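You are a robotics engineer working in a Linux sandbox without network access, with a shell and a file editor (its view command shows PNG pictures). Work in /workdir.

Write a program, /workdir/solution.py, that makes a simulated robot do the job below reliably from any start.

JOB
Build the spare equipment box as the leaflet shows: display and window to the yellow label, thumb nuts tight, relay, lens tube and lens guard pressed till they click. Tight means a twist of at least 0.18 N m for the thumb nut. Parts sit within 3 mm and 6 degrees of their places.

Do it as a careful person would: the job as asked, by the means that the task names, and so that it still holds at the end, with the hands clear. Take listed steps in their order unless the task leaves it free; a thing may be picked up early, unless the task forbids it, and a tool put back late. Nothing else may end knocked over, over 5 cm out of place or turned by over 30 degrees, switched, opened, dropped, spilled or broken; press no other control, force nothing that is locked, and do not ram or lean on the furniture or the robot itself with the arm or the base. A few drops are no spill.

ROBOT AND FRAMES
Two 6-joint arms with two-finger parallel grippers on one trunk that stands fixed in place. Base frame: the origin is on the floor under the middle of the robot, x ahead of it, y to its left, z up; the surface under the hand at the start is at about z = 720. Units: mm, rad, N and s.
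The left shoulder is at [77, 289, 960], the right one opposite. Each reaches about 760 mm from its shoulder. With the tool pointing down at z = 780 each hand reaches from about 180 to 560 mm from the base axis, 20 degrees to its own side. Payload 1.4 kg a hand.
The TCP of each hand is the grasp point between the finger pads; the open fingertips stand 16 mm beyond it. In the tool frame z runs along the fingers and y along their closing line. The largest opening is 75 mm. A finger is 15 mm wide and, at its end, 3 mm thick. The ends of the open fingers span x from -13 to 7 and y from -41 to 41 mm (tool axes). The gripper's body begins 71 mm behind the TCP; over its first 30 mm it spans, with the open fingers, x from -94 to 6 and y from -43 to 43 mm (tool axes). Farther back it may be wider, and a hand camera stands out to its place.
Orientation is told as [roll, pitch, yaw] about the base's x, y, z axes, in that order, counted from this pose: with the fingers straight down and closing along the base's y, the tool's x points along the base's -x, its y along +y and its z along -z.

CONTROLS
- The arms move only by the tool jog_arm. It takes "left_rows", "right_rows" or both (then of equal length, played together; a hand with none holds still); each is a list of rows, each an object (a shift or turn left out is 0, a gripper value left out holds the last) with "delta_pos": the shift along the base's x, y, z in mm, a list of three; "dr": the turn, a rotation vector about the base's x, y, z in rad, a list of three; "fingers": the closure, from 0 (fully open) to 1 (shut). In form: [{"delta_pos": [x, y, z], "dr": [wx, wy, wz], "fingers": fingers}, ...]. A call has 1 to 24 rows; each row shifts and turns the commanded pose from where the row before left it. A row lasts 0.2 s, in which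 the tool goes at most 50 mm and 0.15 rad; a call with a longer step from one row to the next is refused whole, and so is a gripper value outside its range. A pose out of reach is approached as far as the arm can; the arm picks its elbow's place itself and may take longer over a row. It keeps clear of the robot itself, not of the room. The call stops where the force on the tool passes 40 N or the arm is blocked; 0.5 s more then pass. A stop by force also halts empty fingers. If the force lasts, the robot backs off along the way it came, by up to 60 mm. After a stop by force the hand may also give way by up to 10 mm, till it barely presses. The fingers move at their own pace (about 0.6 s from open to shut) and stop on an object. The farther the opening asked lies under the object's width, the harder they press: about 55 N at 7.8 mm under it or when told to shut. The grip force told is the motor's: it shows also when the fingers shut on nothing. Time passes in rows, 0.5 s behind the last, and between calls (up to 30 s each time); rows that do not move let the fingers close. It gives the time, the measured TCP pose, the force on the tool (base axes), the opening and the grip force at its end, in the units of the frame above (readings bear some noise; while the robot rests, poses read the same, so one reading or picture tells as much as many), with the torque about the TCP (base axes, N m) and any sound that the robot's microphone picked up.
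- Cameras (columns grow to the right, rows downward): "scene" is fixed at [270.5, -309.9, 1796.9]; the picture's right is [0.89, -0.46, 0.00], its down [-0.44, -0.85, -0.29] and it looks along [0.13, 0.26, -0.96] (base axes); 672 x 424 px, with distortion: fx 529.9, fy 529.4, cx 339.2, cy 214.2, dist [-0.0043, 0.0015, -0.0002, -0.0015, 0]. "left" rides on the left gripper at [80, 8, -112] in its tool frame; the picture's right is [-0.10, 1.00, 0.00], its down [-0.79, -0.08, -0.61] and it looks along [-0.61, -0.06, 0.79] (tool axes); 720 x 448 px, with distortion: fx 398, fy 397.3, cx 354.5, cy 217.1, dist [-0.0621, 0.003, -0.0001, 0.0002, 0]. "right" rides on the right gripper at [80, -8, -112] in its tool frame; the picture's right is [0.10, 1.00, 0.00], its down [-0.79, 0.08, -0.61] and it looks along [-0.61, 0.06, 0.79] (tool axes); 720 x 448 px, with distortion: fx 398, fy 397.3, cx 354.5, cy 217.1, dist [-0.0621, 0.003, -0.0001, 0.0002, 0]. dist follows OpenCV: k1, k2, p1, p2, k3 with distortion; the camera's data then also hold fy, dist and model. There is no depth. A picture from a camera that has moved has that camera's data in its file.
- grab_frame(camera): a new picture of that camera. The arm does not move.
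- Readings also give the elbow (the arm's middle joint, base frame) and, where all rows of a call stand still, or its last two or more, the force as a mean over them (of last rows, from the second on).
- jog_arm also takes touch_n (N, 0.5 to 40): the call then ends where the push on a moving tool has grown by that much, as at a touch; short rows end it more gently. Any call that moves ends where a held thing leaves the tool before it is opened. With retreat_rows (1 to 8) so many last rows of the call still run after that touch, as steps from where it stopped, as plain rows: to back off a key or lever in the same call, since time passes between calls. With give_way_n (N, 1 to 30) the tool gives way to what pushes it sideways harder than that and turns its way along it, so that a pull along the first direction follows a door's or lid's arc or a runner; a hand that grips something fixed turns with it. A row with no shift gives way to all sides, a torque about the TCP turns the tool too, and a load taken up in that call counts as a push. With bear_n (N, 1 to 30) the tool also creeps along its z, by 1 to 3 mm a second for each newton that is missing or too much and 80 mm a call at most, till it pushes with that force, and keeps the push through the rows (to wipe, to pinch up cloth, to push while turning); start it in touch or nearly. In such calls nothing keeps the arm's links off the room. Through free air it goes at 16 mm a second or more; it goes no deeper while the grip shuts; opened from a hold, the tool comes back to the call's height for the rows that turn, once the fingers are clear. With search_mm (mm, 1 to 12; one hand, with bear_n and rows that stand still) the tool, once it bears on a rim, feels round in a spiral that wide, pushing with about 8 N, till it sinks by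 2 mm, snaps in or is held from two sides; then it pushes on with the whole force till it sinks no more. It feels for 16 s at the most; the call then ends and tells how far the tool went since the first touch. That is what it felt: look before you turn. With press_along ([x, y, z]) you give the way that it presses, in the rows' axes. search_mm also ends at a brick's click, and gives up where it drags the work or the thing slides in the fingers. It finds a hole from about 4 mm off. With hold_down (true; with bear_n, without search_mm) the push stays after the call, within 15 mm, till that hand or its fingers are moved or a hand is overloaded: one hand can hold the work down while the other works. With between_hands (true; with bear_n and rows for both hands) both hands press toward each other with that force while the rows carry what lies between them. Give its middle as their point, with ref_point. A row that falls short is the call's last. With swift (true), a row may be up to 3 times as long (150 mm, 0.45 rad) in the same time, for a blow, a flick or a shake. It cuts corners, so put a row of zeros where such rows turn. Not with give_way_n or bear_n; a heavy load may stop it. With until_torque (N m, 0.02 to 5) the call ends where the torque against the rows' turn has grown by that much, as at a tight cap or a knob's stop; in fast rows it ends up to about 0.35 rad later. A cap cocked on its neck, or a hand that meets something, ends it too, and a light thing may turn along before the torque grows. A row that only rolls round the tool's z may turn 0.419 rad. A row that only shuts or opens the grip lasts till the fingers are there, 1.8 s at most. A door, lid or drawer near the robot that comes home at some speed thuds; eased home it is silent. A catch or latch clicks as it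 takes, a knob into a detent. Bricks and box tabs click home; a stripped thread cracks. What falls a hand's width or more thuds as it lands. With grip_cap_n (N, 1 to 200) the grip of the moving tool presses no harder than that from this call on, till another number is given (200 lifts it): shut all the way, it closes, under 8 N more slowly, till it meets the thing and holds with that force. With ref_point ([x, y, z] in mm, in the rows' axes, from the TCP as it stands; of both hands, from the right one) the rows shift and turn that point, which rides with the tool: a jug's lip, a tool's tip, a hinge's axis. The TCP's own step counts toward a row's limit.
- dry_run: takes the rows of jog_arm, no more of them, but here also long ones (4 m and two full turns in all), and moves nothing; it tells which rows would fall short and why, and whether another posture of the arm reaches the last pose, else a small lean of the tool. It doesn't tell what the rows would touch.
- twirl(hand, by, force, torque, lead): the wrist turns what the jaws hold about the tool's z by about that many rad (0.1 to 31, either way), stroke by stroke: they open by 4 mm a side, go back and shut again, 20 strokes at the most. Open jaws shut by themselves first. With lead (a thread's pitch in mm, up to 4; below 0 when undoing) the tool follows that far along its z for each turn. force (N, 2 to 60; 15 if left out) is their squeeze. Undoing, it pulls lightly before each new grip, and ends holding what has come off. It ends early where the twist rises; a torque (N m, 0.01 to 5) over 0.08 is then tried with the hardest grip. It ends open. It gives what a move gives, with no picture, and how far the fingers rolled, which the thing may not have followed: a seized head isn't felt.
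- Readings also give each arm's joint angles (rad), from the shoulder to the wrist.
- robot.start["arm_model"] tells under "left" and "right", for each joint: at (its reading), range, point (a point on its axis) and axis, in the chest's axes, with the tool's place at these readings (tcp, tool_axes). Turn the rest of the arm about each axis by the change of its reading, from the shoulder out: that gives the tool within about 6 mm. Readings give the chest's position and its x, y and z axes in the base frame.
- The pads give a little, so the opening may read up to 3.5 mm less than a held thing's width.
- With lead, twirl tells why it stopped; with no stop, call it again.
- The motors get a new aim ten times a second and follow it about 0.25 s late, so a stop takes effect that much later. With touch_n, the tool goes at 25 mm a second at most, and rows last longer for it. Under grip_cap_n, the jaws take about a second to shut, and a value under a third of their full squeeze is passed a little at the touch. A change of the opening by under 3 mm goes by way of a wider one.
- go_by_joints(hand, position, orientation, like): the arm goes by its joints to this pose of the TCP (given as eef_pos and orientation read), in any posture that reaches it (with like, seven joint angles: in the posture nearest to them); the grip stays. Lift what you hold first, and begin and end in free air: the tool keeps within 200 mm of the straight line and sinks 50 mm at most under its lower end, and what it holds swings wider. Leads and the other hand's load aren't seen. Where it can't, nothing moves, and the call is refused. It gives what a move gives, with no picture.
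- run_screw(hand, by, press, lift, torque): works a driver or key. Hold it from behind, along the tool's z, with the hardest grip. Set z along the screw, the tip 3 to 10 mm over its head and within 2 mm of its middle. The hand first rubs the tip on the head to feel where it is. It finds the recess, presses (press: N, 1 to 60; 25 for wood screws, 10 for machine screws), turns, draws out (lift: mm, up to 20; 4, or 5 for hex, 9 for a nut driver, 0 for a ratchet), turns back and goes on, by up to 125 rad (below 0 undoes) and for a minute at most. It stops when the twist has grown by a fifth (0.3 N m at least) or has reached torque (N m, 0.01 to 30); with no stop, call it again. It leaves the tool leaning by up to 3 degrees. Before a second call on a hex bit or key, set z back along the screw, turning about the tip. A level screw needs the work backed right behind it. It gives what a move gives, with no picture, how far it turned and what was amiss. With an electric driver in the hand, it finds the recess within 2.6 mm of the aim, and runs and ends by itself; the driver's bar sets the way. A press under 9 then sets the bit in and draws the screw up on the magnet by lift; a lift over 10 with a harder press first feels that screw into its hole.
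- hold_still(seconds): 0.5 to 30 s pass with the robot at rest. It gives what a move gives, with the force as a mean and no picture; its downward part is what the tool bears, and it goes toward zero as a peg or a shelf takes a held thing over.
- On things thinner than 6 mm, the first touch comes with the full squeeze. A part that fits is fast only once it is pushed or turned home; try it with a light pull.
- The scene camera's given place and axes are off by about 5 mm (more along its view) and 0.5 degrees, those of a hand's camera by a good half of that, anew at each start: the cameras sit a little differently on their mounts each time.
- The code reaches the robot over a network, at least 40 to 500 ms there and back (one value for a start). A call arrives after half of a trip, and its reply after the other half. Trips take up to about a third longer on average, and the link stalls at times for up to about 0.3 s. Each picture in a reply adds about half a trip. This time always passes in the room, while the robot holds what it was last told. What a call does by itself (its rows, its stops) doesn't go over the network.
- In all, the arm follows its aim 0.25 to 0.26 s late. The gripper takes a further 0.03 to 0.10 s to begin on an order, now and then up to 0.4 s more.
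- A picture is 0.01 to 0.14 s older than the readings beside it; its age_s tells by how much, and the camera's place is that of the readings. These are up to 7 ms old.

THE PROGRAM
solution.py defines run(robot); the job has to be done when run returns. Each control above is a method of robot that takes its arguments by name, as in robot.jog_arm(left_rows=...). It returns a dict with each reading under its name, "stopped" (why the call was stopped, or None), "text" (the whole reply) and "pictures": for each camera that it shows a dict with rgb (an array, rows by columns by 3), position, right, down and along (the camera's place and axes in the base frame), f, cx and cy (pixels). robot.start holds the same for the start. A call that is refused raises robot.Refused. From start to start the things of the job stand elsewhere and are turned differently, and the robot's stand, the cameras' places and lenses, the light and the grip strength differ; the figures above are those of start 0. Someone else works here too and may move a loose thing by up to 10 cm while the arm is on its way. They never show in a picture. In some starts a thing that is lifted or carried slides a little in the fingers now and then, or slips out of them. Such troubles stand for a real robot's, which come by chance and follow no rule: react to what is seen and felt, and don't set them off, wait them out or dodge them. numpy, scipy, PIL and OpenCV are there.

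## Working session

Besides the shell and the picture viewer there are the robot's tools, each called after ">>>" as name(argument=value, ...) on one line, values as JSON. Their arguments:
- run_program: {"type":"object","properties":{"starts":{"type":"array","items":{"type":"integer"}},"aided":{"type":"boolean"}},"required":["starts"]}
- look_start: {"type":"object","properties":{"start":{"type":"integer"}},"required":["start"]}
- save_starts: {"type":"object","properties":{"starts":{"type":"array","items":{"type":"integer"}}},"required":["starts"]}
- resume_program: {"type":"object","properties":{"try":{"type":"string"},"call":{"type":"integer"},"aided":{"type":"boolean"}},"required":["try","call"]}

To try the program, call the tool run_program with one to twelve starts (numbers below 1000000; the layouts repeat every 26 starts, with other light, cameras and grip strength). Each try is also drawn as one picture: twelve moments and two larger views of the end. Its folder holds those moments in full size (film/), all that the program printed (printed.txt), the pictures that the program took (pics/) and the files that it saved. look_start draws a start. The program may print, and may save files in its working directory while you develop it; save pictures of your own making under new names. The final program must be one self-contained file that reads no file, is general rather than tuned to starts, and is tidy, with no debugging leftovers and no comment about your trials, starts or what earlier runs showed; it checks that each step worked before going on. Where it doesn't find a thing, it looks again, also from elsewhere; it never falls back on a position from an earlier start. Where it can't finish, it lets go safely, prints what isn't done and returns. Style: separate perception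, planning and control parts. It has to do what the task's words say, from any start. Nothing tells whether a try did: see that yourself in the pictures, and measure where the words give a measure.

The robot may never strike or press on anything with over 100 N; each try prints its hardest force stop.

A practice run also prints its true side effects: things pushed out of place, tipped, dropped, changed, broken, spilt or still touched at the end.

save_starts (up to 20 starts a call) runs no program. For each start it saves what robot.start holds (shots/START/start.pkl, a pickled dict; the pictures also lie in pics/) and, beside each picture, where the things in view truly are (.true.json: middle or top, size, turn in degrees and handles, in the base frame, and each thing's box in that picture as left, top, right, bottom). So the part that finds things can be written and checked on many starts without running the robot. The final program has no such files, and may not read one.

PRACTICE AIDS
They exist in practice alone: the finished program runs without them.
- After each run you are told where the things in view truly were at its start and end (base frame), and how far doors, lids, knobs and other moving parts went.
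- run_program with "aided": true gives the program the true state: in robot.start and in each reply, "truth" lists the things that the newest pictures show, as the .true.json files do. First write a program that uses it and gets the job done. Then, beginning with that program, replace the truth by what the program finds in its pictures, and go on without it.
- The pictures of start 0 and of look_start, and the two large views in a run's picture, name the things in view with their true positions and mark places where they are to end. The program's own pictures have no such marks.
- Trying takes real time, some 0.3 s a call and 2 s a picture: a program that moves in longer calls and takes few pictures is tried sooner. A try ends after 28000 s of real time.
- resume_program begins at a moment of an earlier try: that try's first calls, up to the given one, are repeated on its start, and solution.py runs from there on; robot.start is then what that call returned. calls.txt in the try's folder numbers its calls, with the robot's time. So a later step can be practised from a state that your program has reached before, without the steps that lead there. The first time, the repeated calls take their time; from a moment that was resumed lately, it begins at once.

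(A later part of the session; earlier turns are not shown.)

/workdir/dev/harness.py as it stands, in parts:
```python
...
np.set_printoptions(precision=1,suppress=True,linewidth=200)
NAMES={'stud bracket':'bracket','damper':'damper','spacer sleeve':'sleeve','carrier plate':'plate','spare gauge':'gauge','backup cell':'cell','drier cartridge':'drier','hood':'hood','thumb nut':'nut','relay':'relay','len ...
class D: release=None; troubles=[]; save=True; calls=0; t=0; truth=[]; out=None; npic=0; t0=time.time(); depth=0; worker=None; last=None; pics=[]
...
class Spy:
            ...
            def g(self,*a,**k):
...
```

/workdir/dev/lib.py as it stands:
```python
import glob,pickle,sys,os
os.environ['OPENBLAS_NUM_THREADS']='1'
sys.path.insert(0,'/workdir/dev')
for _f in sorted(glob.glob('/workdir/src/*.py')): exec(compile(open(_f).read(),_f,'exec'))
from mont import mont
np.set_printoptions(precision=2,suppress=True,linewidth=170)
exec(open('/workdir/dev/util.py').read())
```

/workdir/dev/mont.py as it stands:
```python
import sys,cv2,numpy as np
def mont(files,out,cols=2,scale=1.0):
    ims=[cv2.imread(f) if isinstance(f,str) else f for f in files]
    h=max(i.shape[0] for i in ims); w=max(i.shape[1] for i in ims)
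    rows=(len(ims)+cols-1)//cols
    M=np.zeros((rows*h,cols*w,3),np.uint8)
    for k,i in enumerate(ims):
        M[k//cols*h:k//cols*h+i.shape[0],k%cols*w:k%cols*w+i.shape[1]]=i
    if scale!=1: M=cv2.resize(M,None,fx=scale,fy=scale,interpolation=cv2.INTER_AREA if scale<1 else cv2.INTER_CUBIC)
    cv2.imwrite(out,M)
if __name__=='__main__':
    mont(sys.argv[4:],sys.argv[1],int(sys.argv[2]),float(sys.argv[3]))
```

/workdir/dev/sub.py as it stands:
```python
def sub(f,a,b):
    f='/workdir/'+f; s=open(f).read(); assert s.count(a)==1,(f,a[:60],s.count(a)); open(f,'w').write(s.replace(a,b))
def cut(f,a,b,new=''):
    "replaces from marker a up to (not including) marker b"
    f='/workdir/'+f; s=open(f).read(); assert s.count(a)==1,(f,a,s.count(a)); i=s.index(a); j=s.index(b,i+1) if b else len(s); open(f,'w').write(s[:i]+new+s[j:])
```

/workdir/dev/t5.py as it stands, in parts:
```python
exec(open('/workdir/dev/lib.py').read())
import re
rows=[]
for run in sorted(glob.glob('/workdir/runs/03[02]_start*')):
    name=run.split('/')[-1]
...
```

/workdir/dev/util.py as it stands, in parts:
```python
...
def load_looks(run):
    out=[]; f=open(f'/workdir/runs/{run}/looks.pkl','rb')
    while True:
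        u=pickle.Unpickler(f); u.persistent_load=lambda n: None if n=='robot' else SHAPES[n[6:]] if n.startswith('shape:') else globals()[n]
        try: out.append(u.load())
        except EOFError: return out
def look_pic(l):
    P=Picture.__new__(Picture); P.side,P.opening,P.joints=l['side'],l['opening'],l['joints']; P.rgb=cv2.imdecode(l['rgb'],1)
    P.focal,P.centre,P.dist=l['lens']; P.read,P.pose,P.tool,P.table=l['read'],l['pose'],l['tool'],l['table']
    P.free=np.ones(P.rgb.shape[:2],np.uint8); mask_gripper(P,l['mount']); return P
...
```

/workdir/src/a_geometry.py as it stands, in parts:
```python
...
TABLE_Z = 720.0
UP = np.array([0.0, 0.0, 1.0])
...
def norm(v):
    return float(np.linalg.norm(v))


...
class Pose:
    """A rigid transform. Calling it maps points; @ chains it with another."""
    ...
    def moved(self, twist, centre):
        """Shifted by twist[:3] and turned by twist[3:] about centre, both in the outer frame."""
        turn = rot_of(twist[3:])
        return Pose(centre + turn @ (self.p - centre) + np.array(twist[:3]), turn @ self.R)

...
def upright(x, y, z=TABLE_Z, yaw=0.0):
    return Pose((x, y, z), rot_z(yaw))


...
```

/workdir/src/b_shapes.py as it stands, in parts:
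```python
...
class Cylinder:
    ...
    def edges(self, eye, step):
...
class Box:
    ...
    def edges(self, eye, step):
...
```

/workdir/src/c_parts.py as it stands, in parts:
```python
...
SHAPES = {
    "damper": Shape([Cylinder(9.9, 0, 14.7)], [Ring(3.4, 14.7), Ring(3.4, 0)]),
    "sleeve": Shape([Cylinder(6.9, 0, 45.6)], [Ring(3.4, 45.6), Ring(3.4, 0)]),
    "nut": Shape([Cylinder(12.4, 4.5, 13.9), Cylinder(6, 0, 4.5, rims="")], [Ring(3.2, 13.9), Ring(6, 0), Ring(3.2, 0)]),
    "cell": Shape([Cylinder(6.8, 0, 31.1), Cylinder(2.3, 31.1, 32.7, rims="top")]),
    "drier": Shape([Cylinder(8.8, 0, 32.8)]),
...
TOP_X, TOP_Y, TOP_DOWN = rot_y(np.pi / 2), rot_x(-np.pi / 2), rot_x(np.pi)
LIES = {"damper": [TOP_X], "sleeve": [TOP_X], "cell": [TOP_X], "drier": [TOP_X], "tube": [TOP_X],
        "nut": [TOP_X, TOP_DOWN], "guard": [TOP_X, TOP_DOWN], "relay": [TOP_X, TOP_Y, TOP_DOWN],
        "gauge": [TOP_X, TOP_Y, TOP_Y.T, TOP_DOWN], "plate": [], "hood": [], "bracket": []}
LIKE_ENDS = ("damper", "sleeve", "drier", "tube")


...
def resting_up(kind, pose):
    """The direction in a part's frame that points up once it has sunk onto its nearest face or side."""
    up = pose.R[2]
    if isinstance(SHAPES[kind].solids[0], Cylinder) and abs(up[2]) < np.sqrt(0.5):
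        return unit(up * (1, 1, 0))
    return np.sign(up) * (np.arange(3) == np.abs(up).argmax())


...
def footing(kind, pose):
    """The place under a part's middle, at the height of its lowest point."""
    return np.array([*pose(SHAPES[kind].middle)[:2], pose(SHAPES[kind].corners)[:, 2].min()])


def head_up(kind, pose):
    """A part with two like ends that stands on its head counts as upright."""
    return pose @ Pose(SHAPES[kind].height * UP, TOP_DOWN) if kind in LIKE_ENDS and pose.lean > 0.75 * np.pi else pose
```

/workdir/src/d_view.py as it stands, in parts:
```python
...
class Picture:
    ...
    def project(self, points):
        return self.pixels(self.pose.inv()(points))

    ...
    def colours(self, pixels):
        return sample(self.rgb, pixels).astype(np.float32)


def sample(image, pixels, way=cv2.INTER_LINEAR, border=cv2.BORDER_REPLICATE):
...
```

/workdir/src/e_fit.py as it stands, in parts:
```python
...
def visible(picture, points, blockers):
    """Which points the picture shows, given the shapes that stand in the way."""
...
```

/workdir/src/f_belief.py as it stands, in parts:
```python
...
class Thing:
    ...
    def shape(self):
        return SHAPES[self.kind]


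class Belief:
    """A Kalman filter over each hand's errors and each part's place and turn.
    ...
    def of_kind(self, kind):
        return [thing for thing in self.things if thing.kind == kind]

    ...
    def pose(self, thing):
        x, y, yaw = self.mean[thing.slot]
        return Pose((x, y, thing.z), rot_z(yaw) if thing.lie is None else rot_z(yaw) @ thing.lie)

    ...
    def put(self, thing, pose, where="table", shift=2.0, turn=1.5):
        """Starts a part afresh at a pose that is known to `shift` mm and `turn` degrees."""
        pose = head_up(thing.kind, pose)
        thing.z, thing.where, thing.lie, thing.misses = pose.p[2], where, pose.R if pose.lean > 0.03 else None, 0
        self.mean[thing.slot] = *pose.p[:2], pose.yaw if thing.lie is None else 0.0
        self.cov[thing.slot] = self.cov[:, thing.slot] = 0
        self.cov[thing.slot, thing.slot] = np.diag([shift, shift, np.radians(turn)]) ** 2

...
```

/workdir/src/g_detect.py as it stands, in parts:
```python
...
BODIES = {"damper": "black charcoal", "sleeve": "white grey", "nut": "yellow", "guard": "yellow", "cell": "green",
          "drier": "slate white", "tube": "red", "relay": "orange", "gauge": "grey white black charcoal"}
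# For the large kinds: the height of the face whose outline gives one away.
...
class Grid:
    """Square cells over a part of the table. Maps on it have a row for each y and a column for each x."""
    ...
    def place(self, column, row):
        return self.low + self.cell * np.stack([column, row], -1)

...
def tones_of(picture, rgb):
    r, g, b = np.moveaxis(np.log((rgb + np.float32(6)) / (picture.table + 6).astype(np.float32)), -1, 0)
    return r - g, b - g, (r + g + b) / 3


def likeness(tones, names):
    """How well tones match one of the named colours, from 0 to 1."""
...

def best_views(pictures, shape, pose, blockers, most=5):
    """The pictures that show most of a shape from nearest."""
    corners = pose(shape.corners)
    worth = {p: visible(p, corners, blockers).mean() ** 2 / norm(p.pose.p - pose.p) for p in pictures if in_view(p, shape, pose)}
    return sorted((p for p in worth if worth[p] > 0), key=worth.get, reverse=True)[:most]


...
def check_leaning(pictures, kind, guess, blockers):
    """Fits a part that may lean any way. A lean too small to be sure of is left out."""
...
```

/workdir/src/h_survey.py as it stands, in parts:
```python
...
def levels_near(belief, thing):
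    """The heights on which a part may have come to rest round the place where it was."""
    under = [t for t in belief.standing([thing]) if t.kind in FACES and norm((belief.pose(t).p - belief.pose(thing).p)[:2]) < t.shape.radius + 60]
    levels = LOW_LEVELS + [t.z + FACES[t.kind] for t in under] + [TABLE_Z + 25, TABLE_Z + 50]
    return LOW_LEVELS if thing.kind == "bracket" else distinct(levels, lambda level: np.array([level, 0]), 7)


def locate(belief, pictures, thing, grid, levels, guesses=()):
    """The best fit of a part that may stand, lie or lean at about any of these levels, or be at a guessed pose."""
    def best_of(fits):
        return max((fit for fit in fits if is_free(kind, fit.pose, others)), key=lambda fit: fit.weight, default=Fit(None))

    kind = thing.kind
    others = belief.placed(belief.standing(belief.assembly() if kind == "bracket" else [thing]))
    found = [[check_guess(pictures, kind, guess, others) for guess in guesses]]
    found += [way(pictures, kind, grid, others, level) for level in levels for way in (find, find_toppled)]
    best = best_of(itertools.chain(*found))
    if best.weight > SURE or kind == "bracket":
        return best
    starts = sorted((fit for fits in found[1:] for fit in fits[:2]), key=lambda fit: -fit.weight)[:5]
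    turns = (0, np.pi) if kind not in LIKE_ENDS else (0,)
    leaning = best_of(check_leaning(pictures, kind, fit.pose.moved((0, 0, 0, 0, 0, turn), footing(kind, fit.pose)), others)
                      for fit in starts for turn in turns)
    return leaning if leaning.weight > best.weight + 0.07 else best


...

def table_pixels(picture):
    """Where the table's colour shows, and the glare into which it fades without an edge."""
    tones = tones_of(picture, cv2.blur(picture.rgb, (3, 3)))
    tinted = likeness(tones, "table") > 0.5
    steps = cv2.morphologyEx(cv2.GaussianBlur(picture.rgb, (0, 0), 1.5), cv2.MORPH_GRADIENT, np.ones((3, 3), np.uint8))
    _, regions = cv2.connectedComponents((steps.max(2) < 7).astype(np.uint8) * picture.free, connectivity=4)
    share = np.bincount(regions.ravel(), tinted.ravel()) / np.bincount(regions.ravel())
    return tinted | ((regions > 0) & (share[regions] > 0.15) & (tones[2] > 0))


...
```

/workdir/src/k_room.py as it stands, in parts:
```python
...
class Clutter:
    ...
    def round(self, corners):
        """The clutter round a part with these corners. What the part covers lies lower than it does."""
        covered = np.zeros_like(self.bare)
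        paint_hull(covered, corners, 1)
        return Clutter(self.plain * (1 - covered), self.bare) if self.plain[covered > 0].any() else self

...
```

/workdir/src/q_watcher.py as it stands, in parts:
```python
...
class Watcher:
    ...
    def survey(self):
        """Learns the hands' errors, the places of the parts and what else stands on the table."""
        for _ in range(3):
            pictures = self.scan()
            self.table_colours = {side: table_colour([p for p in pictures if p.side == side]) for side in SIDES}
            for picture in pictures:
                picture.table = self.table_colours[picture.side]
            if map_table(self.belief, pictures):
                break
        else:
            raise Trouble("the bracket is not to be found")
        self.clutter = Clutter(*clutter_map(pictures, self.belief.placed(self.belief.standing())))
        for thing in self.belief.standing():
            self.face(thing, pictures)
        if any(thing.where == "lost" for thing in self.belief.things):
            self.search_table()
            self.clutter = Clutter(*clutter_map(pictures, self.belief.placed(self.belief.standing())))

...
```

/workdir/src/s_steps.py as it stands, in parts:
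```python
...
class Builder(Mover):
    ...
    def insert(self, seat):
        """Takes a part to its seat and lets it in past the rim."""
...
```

View /tmp/b.png

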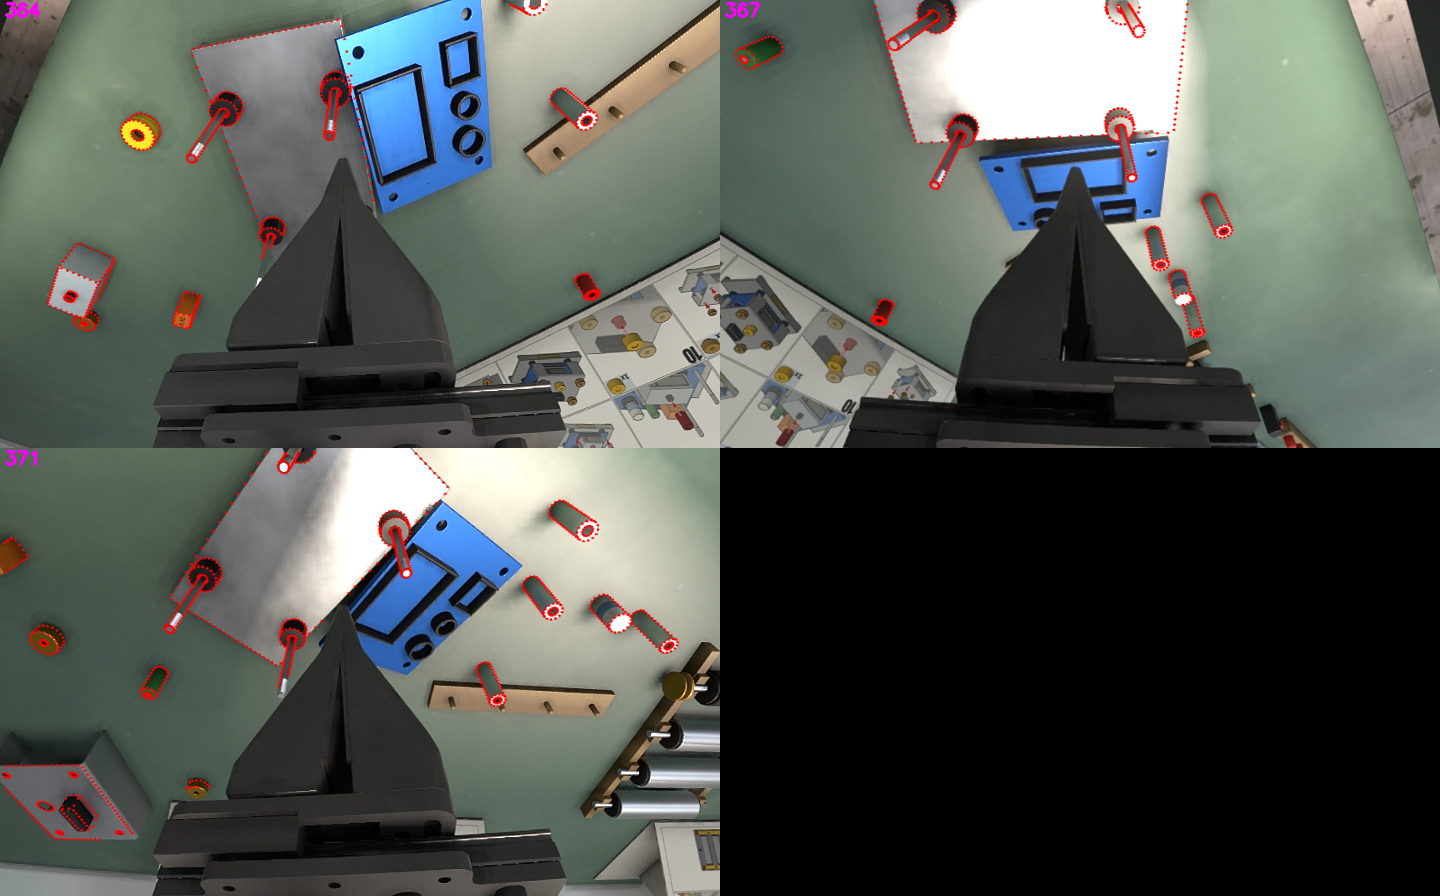

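View /tmp/a.png

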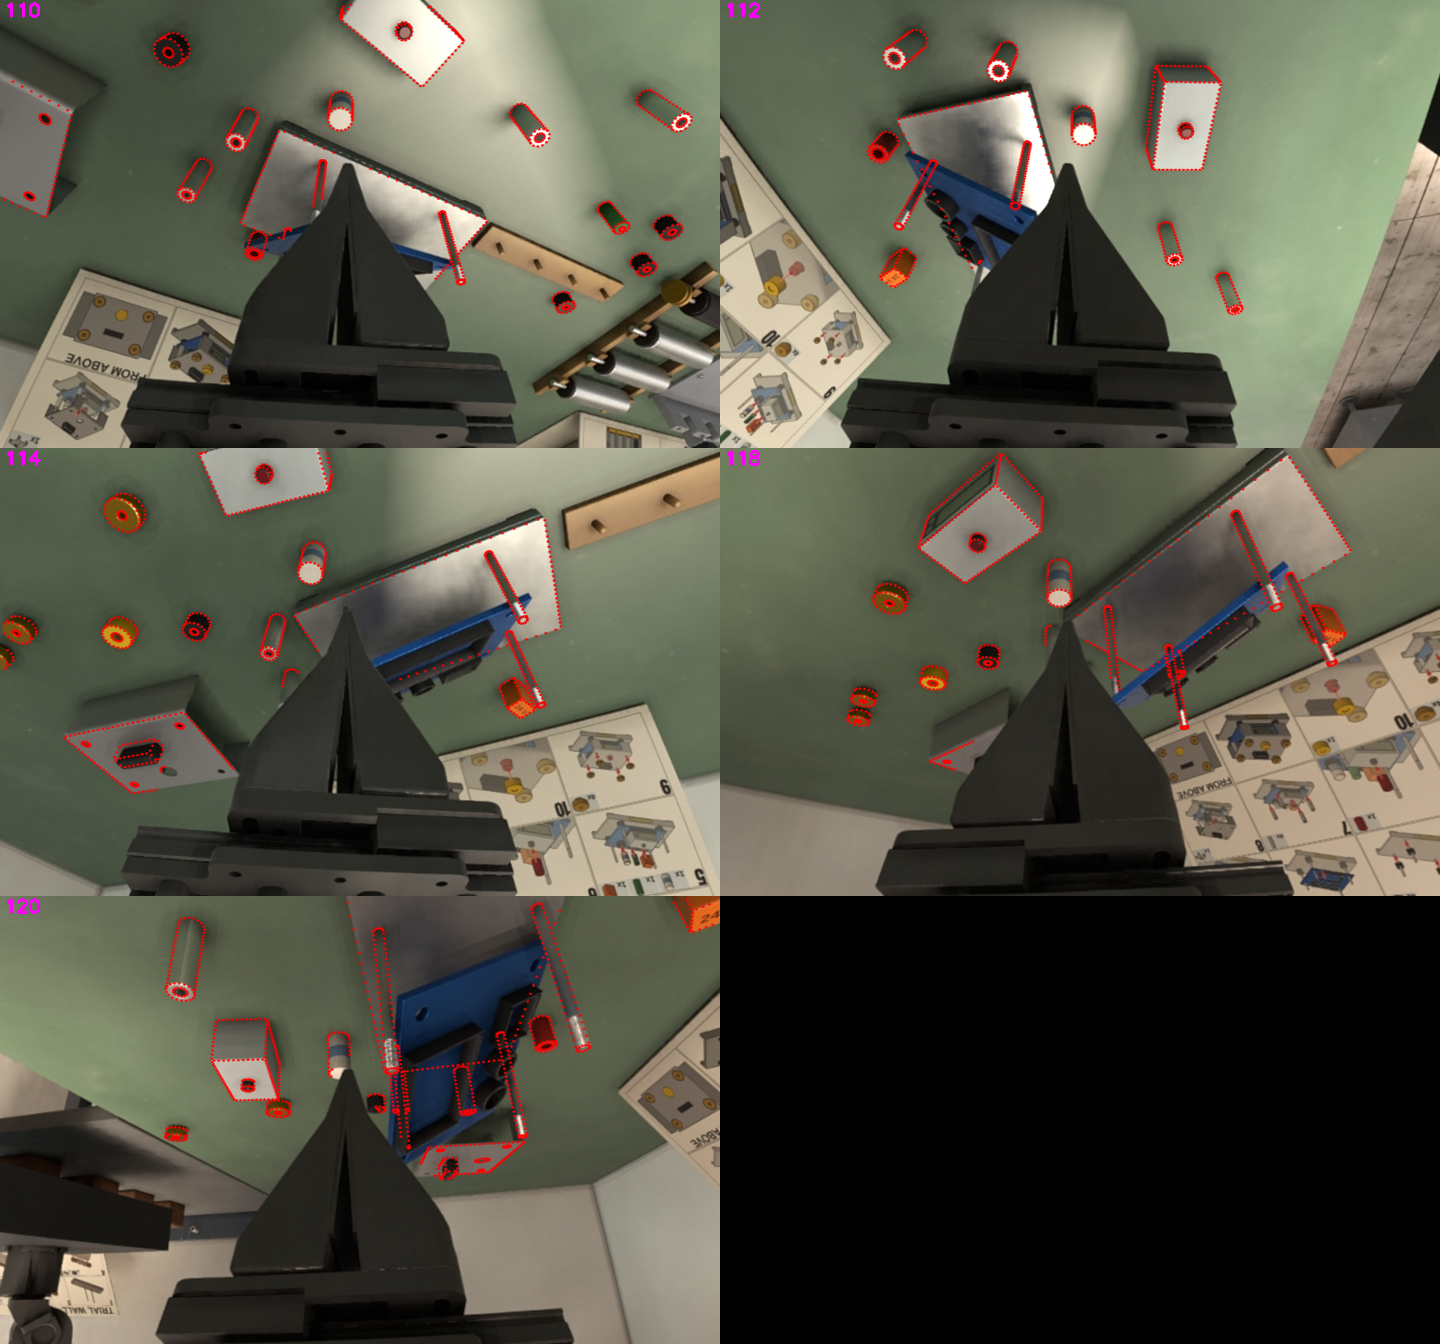

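```bash
cd /workdir; python dev/crops.py 032_start65:relay:129:200 032_start69:relay:228:274 032_start85:cell:100:900 2>&1 | tail -3; grep -h 'RESULT \(cell\|relay\)' runs/032_start*/log.txt | cut -c1-150
```

```text
[116 208s] RESULT cell True P([ 370.8 -111.   720. ] y0) ([371.0, -111.0, 737.0], 0)
[438 1042s] RESULT relay None P([277.5 -32.2 750.1] y0 LEAN180) None
[166 428s] RESULT relay True P([635.6 -99.6 720. ] y43) None
[160 292s] RESULT cell True P([ 447.9 -513.2  720. ] y0) ([448.0, -512.0, 737.0], 0)
[202 360s] RESULT relay None P([ 655.8 -173.9  728.6] y-76 LEAN90) None
[274 535s] RESULT relay True P([ 387.4 -525.7  720. ] y40) None
[288 556s] RESULT cell True P([ 463.9 -221.2  720. ] y0) ([464.0, -222.0, 737.0], 0)
[472 1031s] RESULT cell None P([472.2 137.3 720. ] y-0) ([473.0, 137.0, 737.0], 0)
[298 707s] RESULT cell True P([339.7  15.3 720. ] y0) ([338.0, 15.0, 737.0], 0)
[282 576s] RESULT cell True P([339.2  17.1 722.3] y0) ([340.0, 17.0, 737.0], 180)
[293 602s] RESULT relay True P([ 381.3 -484.3  720. ] y105) None
[198 482s] RESULT relay None P([ 673.5 -106.8  731.6] y-180 LEAN90) None
[856 1865s] RESULT cell None P([ 505.5 -303.8  726.8] y-93 LEAN90) ([506.0, -308.0, 746.0], 170)
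```

View /tmp/a.png

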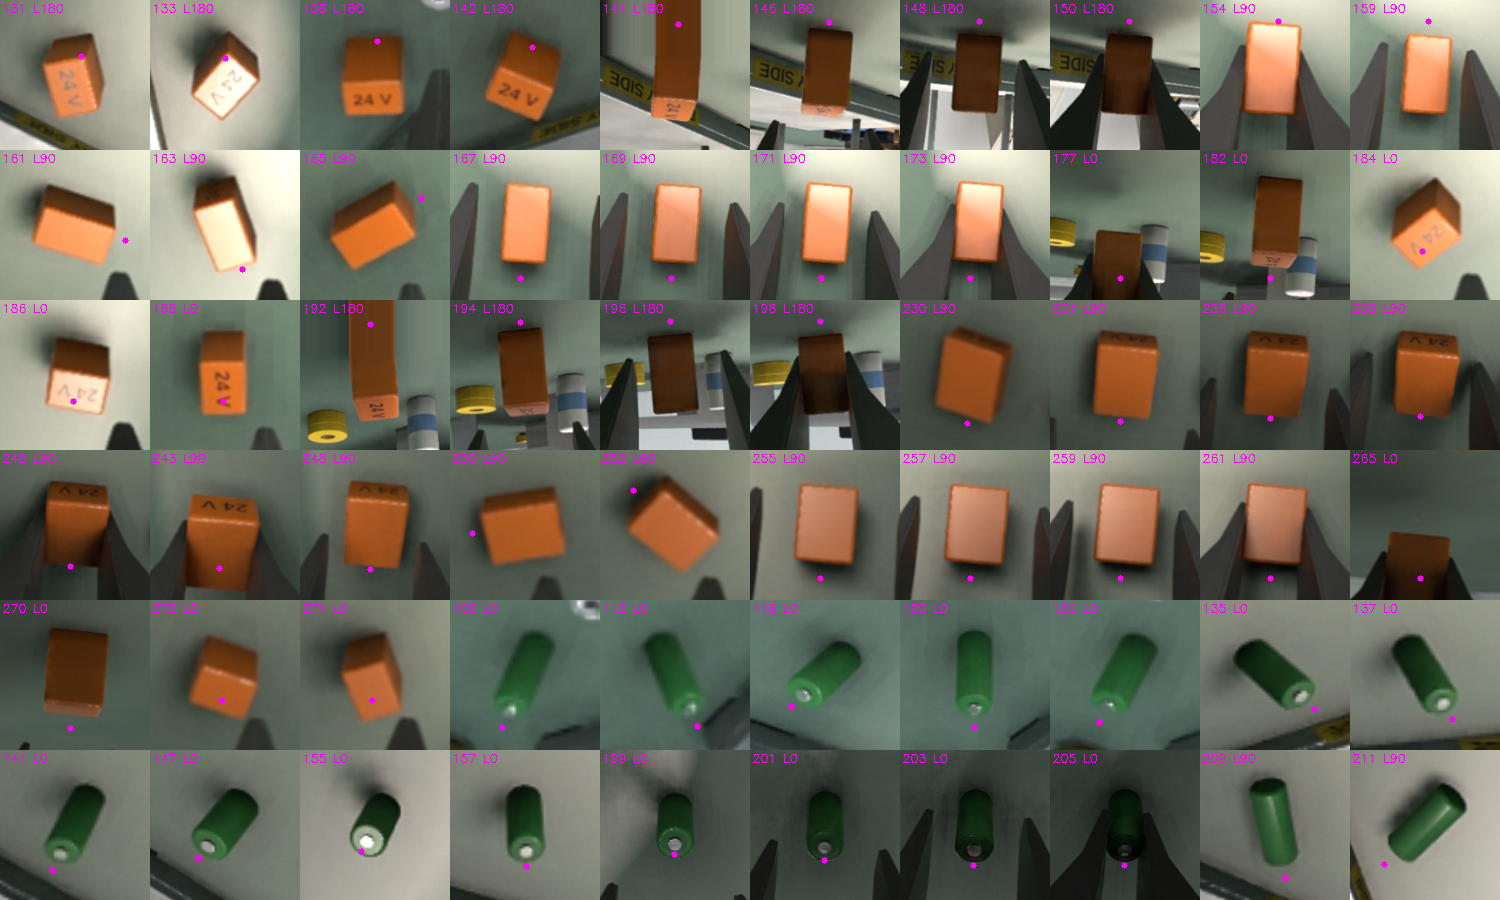

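```bash
cd /workdir; cat > /tmp/ed.py <<'EOF'
import sys; sys.path.insert(0,'/workdir/dev')
from sub import *
# parts
sub('src/c_parts.py','"relay": [TOP_X, TOP_Y, TOP_DOWN],','"relay": [TOP_X, TOP_Y],')
sub('src/c_parts.py','''LIKE_ENDS = ("damper", "sleeve", "drier", "tube")
''','''# Parts whose ends are alike, and parts whose ends differ only by a mark on the top.
LIKE_ENDS, MARKED_TOPS = ("damper", "sleeve", "drier", "tube"), ("relay", "cell")
''')
sub('src/c_parts.py','''def head_up(kind, pose):
    """A part with two like ends that stands on its head counts as upright."""
    return pose @ Pose(SHAPES[kind].height * UP, TOP_DOWN) if kind in LIKE_ENDS and pose.lean > 0.75 * np.pi else pose
''','''def end_for_end(kind, pose):
    return pose @ Pose(SHAPES[kind].height * UP, TOP_DOWN)


def head_up(kind, pose):
    """A part with two like ends that stands on its head counts as upright."""
    return end_for_end(kind, pose) if kind in LIKE_ENDS and pose.lean > 0.75 * np.pi else pose
''')
# detection
sub('src/g_detect.py','"gauge": "grey white black charcoal"}','"gauge": "grey white black charcoal table"}')
sub('src/g_detect.py','''def best_views(''','''def plate_guesses(pictures, grid):
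    """Poses, leaning any way, at which the plate covers the blue of the pictures and no more than that."""
    base = SHAPES["plate"].solids[0]
    rim = next(iter([np.vstack([e[0] for e in base.edges(1e4 * UP, 14.0)])]))
    points = np.vstack([rim * share for share in (0.45, 0.93, 1.08)])
    signs, draw = np.repeat([1.0, 1.0, -1.3], len(rim)), np.random.default_rng(0)
    blues = [(likeness(tones_of(p, p.rgb), "blue") - 0.3).astype(np.float32) * p.free for p in pictures]
    low, high = np.array([*grid.low, TABLE_Z, -0.7, -0.7, 0]), np.array([*grid.place(*grid.size), TABLE_Z + 105, 0.7, 0.7, np.pi])
    trials = draw.uniform(low, high, (2500, 6))
    for spread in 0.8 ** np.arange(14):
        turns = (Rotation.from_rotvec(trials[:, 3:] * (1, 1, 0)) * Rotation.from_rotvec(trials[:, 3:] * UP)).as_matrix()
        placed = points @ turns.transpose(0, 2, 1) + trials[:, None, :3]
        values = sum(sample(blue, p.project(placed), border=cv2.BORDER_CONSTANT) @ signs for p, blue in zip(pictures, blues))
        order = np.argsort(-values + 50 * (placed[..., 2].min(1) < TABLE_Z - 5))[:25]
        best = Pose(trials[order[0], :3], turns[order[0]])
        trials = np.vstack([trials[order], trials[order].repeat(24, 0) + spread * draw.normal(size=(600, 6)) * (14, 14, 18, 0.3, 0.3, 0.25)])
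    return [best]


def best_views(''')
sub('src/g_detect.py','''    base = SHAPES["plate"].solids[0]
    rim = next(iter([np.vstack([e[0] for e in base.edges(1e4 * UP, 14.0)])]))
''','''    rim = np.vstack([edge[0] for edge in SHAPES["plate"].solids[0].edges(1e4 * UP, 14.0)])
''')
sub('src/h_survey.py','''    starts = sorted((fit for fits in found[1:] for fit in fits[:2]), key=lambda fit: -fit.weight)[:5]
    turns = (0, np.pi) if kind not in LIKE_ENDS else (0,)
    leaning = best_of(check_leaning(pictures, kind, fit.pose.moved((0, 0, 0, 0, 0, turn), footing(kind, fit.pose)), others)
                      for fit in starts for turn in turns)
''','''    starts = [fit.pose for fit in sorted((fit for fits in found[1:] for fit in fits[:2]), key=lambda fit: -fit.weight)[:5]]
    if kind == "plate":
        starts = starts[:3] + plate_guesses(pictures[-6:] if len(pictures) < 7 else pictures[::3], grid)
    if kind not in LIKE_ENDS:
        starts += [pose.moved((0, 0, 0, *np.pi * pose.R @ resting_up(kind, pose)), pose(thing.shape.middle)) for pose in starts]
    leaning = best_of(check_leaning(pictures, kind, pose, others) for pose in starts)
''')
sub('src/h_survey.py','''def table_pixels(''','''def top_marks(pictures, pose, height, blockers):
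    """For each picture that shows the middle of a part's top well, how uneven its colour is."""
    patch = pose([(x, y, height) for x, y in itertools.product(np.linspace(-3.5, 3.5, 12), repeat=2)])
    return [np.log(p.colours(p.project(patch)) + 6).std(0).max() for p in pictures
            if p.focal[0] * (p.pose.p[2] - patch[0, 2]) / norm(p.pose.p - patch[0]) ** 2 > 1 and visible(p, patch, blockers).all()]


def table_pixels(''')
EOF
python /tmp/ed.py
cat > dev/t6.py <<'EOF'
exec(open('/workdir/dev/lib.py').read())
import re,time
# plate after drops
ims=[]
for run in sorted(glob.glob('/workdir/runs/03[02]_start*')):
    lines=open(run+'/log.txt').read().split('\n'); L=None
    for i,line in enumerate(lines):
        if 'seek plate' in line and 'slipped' in ''.join(lines[max(i-6,0):i]):
            L=L or load_looks(run.split('/')[-1]); c0=int(line[1:].split()[0]); calls=[]
            for l2 in lines[i+1:]:
                if 'search_table' in l2 or 'adopt' in l2: break
                if ' look ' in l2: calls.append(int(l2[1:].split()[0]))
            ls=[l for l in L if l['call'] in calls]; Ps=[look_pic(l) for l in ls]; B=Belief()
            for t,(k,w,p) in zip(B.things,ls[-1]['things']): B.put(t,p,w)
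            t=B.of_kind('plate')[0]; c=footing('plate',B.pose(t)); grid=Grid(c[:2]-110-87,c[:2]+110+87)
            tr=[x for l in ls for x in l['truth'] if x['name']=='carrier plate'][-1:]
            print(run[-11:],c0,tr and (tr[0]['centre'],tr[0]['tilt'],tr[0]['yaw']))
            for n in range(2,len(Ps)+1):
                t0=time.time(); g=plate_guesses(Ps[:n],grid)[0]; t1=time.time(); fit=locate(B,Ps[:n],t,grid,levels_near(B,t))
                print('  ',n,g(SHAPES['plate'].middle),round(np.degrees(g.lean)),round(np.degrees(g.yaw)),f'{t1-t0:.1f}s | w{fit.weight:.2f}',fit.pose and (fit.pose(SHAPES['plate'].middle),round(np.degrees(fit.pose.lean)),round(np.degrees(fit.pose.yaw))),f'{time.time()-t1:.1f}s',flush=True)
EOF
python dev/t6.py
```

```text
030_start57 333 ([376.0, 446.0, 746.0], 21, 28.0)Traceback (most recent call last):
  File "/workdir/dev/t6.py", line 19, in <module>
    t0=time.time(); g=plate_guesses(Ps[:n],grid)[0]; t1=time.time(); fit=locate(B,Ps[:n],t,grid,levels_near(B,t))
                      ~~~~~~~~~~~~~^^^^^^^^^^^^^
  File "/workdir/src/g_detect.py", line 198, in plate_guesses
    rim = np.vstack([edge[0] for edge in SHAPES["plate"].solids[0].edges(1e4 * UP, 14.0)])
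                                         ~~~~~~~~~~~~~~~~~~~~~~~~~~~~~~~^^^^^^^^^^^^^^^^
  File "/workdir/src/b_shapes.py", line 62, in edges
    yield line(a, b, step)
          ~~~~^^^^^^^^^^^^
TypeError: 'str' object is not callable
```

```bash
cd /workdir; sed -i 's/for i,line in enumerate(lines)/for i,ln in enumerate(lines)/; s/in line and/in ln and/; s/int(line\[1:\]/int(ln[1:]/' dev/t6.py; python dev/t6.py
```

```text
030_start57 333 ([376.0, 446.0, 746.0], 21, 28.0)
   2 [377.71 443.99 745.89] 16 27 0.7s | w0.74 (array([375.62, 446.96, 743.43]), 20, 28) 11.6s
   3 [378.67 447.07 740.31] 17 28 0.8s | w0.62 (array([375.41, 446.66, 744.02]), 21, 28) 14.4s
030_start60 362 ([394.0, 67.0, 745.0], 20, -32.0)
   2 [393.75  63.26 746.83] 21 149 0.7s | w0.76 (array([392.94,  67.03, 744.48]), 20, -32) 15.0s
   3 [393.76  64.83 743.53] 19 146 0.9s | w0.78 (array([392.89,  67.05, 744.49]), 20, -32) 19.7s
   4 [395.89  64.76 741.74] 19 147 1.3s | w0.72 (array([392.82,  67.05, 744.56]), 20, -32) 29.2s
   5 [393.13  66.29 741.54] 18 148 1.4s | w0.71 (array([392.79,  67.07, 744.62]), 20, -32) 29.0s
032_start67 380 ([604.0, -22.0, 740.0], 10, -118.0)
   2 [579.97 -39.66 763.17] 28 -5 0.5s | w0.74 (array([604.66, -22.22, 738.94]), 10, -118) 13.2s
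032_start68 111 ([359.0, -177.0, 736.0], 9, 118.0)
   2 [ 357.03 -176.11  740.37] 4 118 0.6s | w0.70 (array([ 358.37, -177.11,  735.38]), 9, 118) 12.6s
032_start69 145 ([646.0, 64.0, 727.0], 0, -97.0)
   2 [643.29  61.65 724.77] 2 84 0.5s | w0.74 (array([644.75,  63.24, 727.3 ]), 0, -98) 10.1s
032_start71 106 ([581.0, -79.0, 794.0], 36, -99.0)
   2 [ 583.5  -117.34  789.32] 45 172 0.5s | w0.24 (array([578.8 , -98.49, 746.6 ]), 0, 90) 11.1sTraceback (most recent call last):
  File "/workdir/dev/t6.py", line 19, in <module>
    t0=time.time(); g=plate_guesses(Ps[:n],grid)[0]; t1=time.time(); fit=locate(B,Ps[:n],t,grid,levels_near(B,t))
                                                                         ~~~~~~^^^^^^^^^^^^^^^^^^^^^^^^^^^^^^^^^^
  File "/workdir/src/h_survey.py", line 130, in locate
    leaning = best_of(check_leaning(pictures, kind, pose, others) for pose in starts)
  File "/workdir/src/h_survey.py", line 116, in best_of
    return max((fit for fit in fits if is_free(kind, fit.pose, others)), key=lambda fit: fit.weight, default=Fit(None))
  File "/workdir/src/h_survey.py", line 116, in <genexpr>
    return max((fit for fit in fits if is_free(kind, fit.pose, others)), key=lambda fit: fit.weight, default=Fit(None))
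                               ^^^^
  File "/workdir/src/h_survey.py", line 130, in <genexpr>
    leaning = best_of(check_leaning(pictures, kind, pose, others) for pose in starts)
                      ~~~~~~~~~~~~~^^^^^^^^^^^^^^^^^^^^^^^^^^^^^^
  File "/workdir/src/g_detect.py", line 244, in check_leaning
    return Fit(pose, fit.score * colour_match(pictures, kind, pose, blockers), fit.count)
                                 ~~~~~~~~~~~~^^^^^^^^^^^^^^^^^^^^^^^^^^^^^^^^
  File "/workdir/src/g_detect.py", line 114, in colour_match
    for names, *place in [(BODIES[kind],)] if toppled(pose) else PAINTS[kind]:
                           ~~~~~~^^^^^^
KeyError: 'plate'
```

```bash
cd /workdir; cat > /tmp/ed.py <<'EOF'
import sys; sys.path.insert(0,'/workdir/dev')
from sub import *
sub('src/g_detect.py','''"gauge": "grey white black charcoal table"}''','''"gauge": "grey white black charcoal table",
          "plate": "blue black", "hood": "grey white black charcoal"}''')
cut('src/g_detect.py','def plate_guesses(','def best_views(','''def plate_guess(pictures, grid, seed):
    """A pose, leaning any way, at which the plate covers the blue of the pictures and no more than that."""
    rim = np.vstack([edge[0] for edge in SHAPES["plate"].solids[0].edges(1e4 * UP, 14.0)])
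    points = np.vstack([rim * share for share in (0.45, 0.93, 1.08)])
    signs, draw = np.repeat([1.0, 1.0, -1.0], len(rim)), np.random.default_rng(seed)
    blues = [(likeness(tones_of(p, p.rgb), "blue") - 0.3).astype(np.float32) * p.free for p in pictures]
    trials = draw.uniform((*grid.low, TABLE_Z, -0.8, -0.8, 0), (*grid.place(*grid.size), TABLE_Z + 105, 0.8, 0.8, np.pi), (2500, 6))
    for spread in 0.82 ** np.arange(16):
        turns = (Rotation.from_rotvec(trials[:, 3:] * (1, 1, 0)) * Rotation.from_rotvec(trials[:, 3:] * UP)).as_matrix()
        placed = points @ turns.transpose(0, 2, 1) + trials[:, None, :3]
        values = sum(sample(blue, p.project(placed), border=cv2.BORDER_CONSTANT) @ signs for p, blue in zip(pictures, blues))
        order = np.argsort(50 * (placed[..., 2].min(1) < TABLE_Z - 5) - values)[:25]
        best = Pose(trials[order[0], :3], turns[order[0]])
        trials = np.vstack([trials[order], trials[order].repeat(24, 0) + spread * draw.normal(size=(600, 6)) * (14, 14, 18, 0.3, 0.3, 0.4)])
    return best


''')
sub('src/h_survey.py','''        starts = starts[:3] + plate_guesses(pictures[-6:] if len(pictures) < 7 else pictures[::3], grid)
''','''        starts = starts[:2] + [plate_guess(pictures[::len(pictures) // 10 + 1], grid, seed) for seed in range(3)]
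''')
EOF
python /tmp/ed.py; sed -i "s/g=plate_guesses(Ps\[:n\],grid)\[0\]/g=plate_guess(Ps[:n],grid,0)/; s#runs/03\[02\]_start\*#runs/032_start[78]*#" dev/t6.py; python dev/t6.py
```

```text
032_start71 106 ([581.0, -79.0, 794.0], 36, -99.0)
   2 [ 571.63 -125.96  798.49] 53 -140 0.7s | w0.37 (array([ 567.34, -118.13,  793.68]), 54, -152) 12.6s
   3 [566.7  -62.01 785.76] 52 108 0.8s | w0.33 (array([568.22, -69.84, 784.23]), 129, -83) 15.7s
   4 [575.76 -90.55 789.67] 41 82 1.0s | w0.27 (array([583.76, -87.67, 791.05]), 38, -9) 20.4s
   5 [556.5  -65.33 801.69] 44 84 1.2s | w0.34 (array([580.56, -78.3 , 793.87]), 36, -104) 25.0s
032_start77 280 ([591.0, 167.0, 742.0], 12, -104.0)
   2 [586.11 168.05 739.25] 14 77 0.6s | w0.81 (array([589.77, 168.21, 742.16]), 12, -104) 14.7s
032_start81 338 ([447.0, -211.0, 745.0], 15, -142.0)
   2 [ 449.34 -214.26  746.71] 14 39 0.5s | w0.70 (array([ 447.64, -211.53,  744.34]), 15, -142) 17.1s
032_start87 131 ([666.0, 7.0, 727.0], 0, -63.0)
   2 [665.55   8.87 724.16] 3 115 0.7s | w0.71 (array([665.38,   7.16, 727.3 ]), 0, -63) 10.1s
```

```bash
cd /workdir; cat > dev/t7.py <<'EOF'
exec(open('/workdir/dev/lib.py').read())
for run in sorted(glob.glob('/workdir/runs/03[02]_start*')):
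    name=run.split('/')[-1]
    try: L=load_looks(name)
    except Exception: continue
    out={}
    for l in L[30:260]:
        P=None
        for k,w,p in l['things']:
            if k in MARKED_TOPS and w=='table' and abs(p.R[2,2])>0.95 and 200<norm(l['pose'].p-p.p)<380:
                P=P or look_pic(l)
                if p.lean>2: p=end_for_end(k,p)
                others=[(SHAPES[a],q) for a,b,q in l['things'] if a!=k and b in('table','built')]
                for v in top_marks([P],p,SHAPES[k].height,others): out.setdefault(k,[]).append((l['call'],v))
    for k,v in out.items():
        a=np.array([x[1] for x in v]); print(name,k,len(a),np.percentile(a,[0,10,50,100]).round(3),[c for c,x in v if x<0.04][:12])
EOF
python dev/t7.py
```

```text
030_start52 relay 1 [0.17 0.17 0.17 0.17] []
030_start52 cell 1 [0.36 0.36 0.36 0.36] []
030_start56 relay 1 [0.39 0.39 0.39 0.39] []
030_start56 cell 1 [0.2 0.2 0.2 0.2] []
030_start57 relay 2 [0.25 0.25 0.26 0.28] []
030_start58 relay 2 [0.19 0.19 0.2  0.2 ] []
030_start58 cell 6 [0.31 0.34 0.37 0.44] []
030_start60 cell 11 [0.28 0.34 0.45 0.53] []
030_start60 relay 3 [0.16 0.16 0.17 0.23] []
032_start65 relay 20 [0.02 0.02 0.04 0.23] [241, 303, 307, 311, 369, 373, 377, 431, 434, 438]
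032_start65 cell 18 [0.23 0.24 0.29 0.4 ] []
032_start66 cell 36 [0.16 0.27 0.36 0.39] []
032_start67 cell 8 [0.29 0.31 0.34 0.47] []
032_start68 cell 4 [0.32 0.32 0.33 0.34] []
032_start68 relay 1 [0.18 0.18 0.18 0.18] []
032_start69 relay 3 [0.02 0.03 0.03 0.14] [272, 274]
032_start69 cell 15 [0.21 0.23 0.34 0.42] []
032_start70 cell 4 [0.19 0.22 0.29 0.31] []
032_start71 cell 14 [0.24 0.32 0.36 0.4 ] []
032_start77 relay 11 [0.2  0.22 0.33 0.37] []
032_start81 cell 13 [0.04 0.11 0.25 0.34] []
032_start85 cell 8 [0.03 0.03 0.18 0.45] [277, 280, 282]
032_start85 relay 5 [0.04 0.04 0.08 0.21] [291]
032_start87 cell 7 [0.28 0.29 0.32 0.43] []
```

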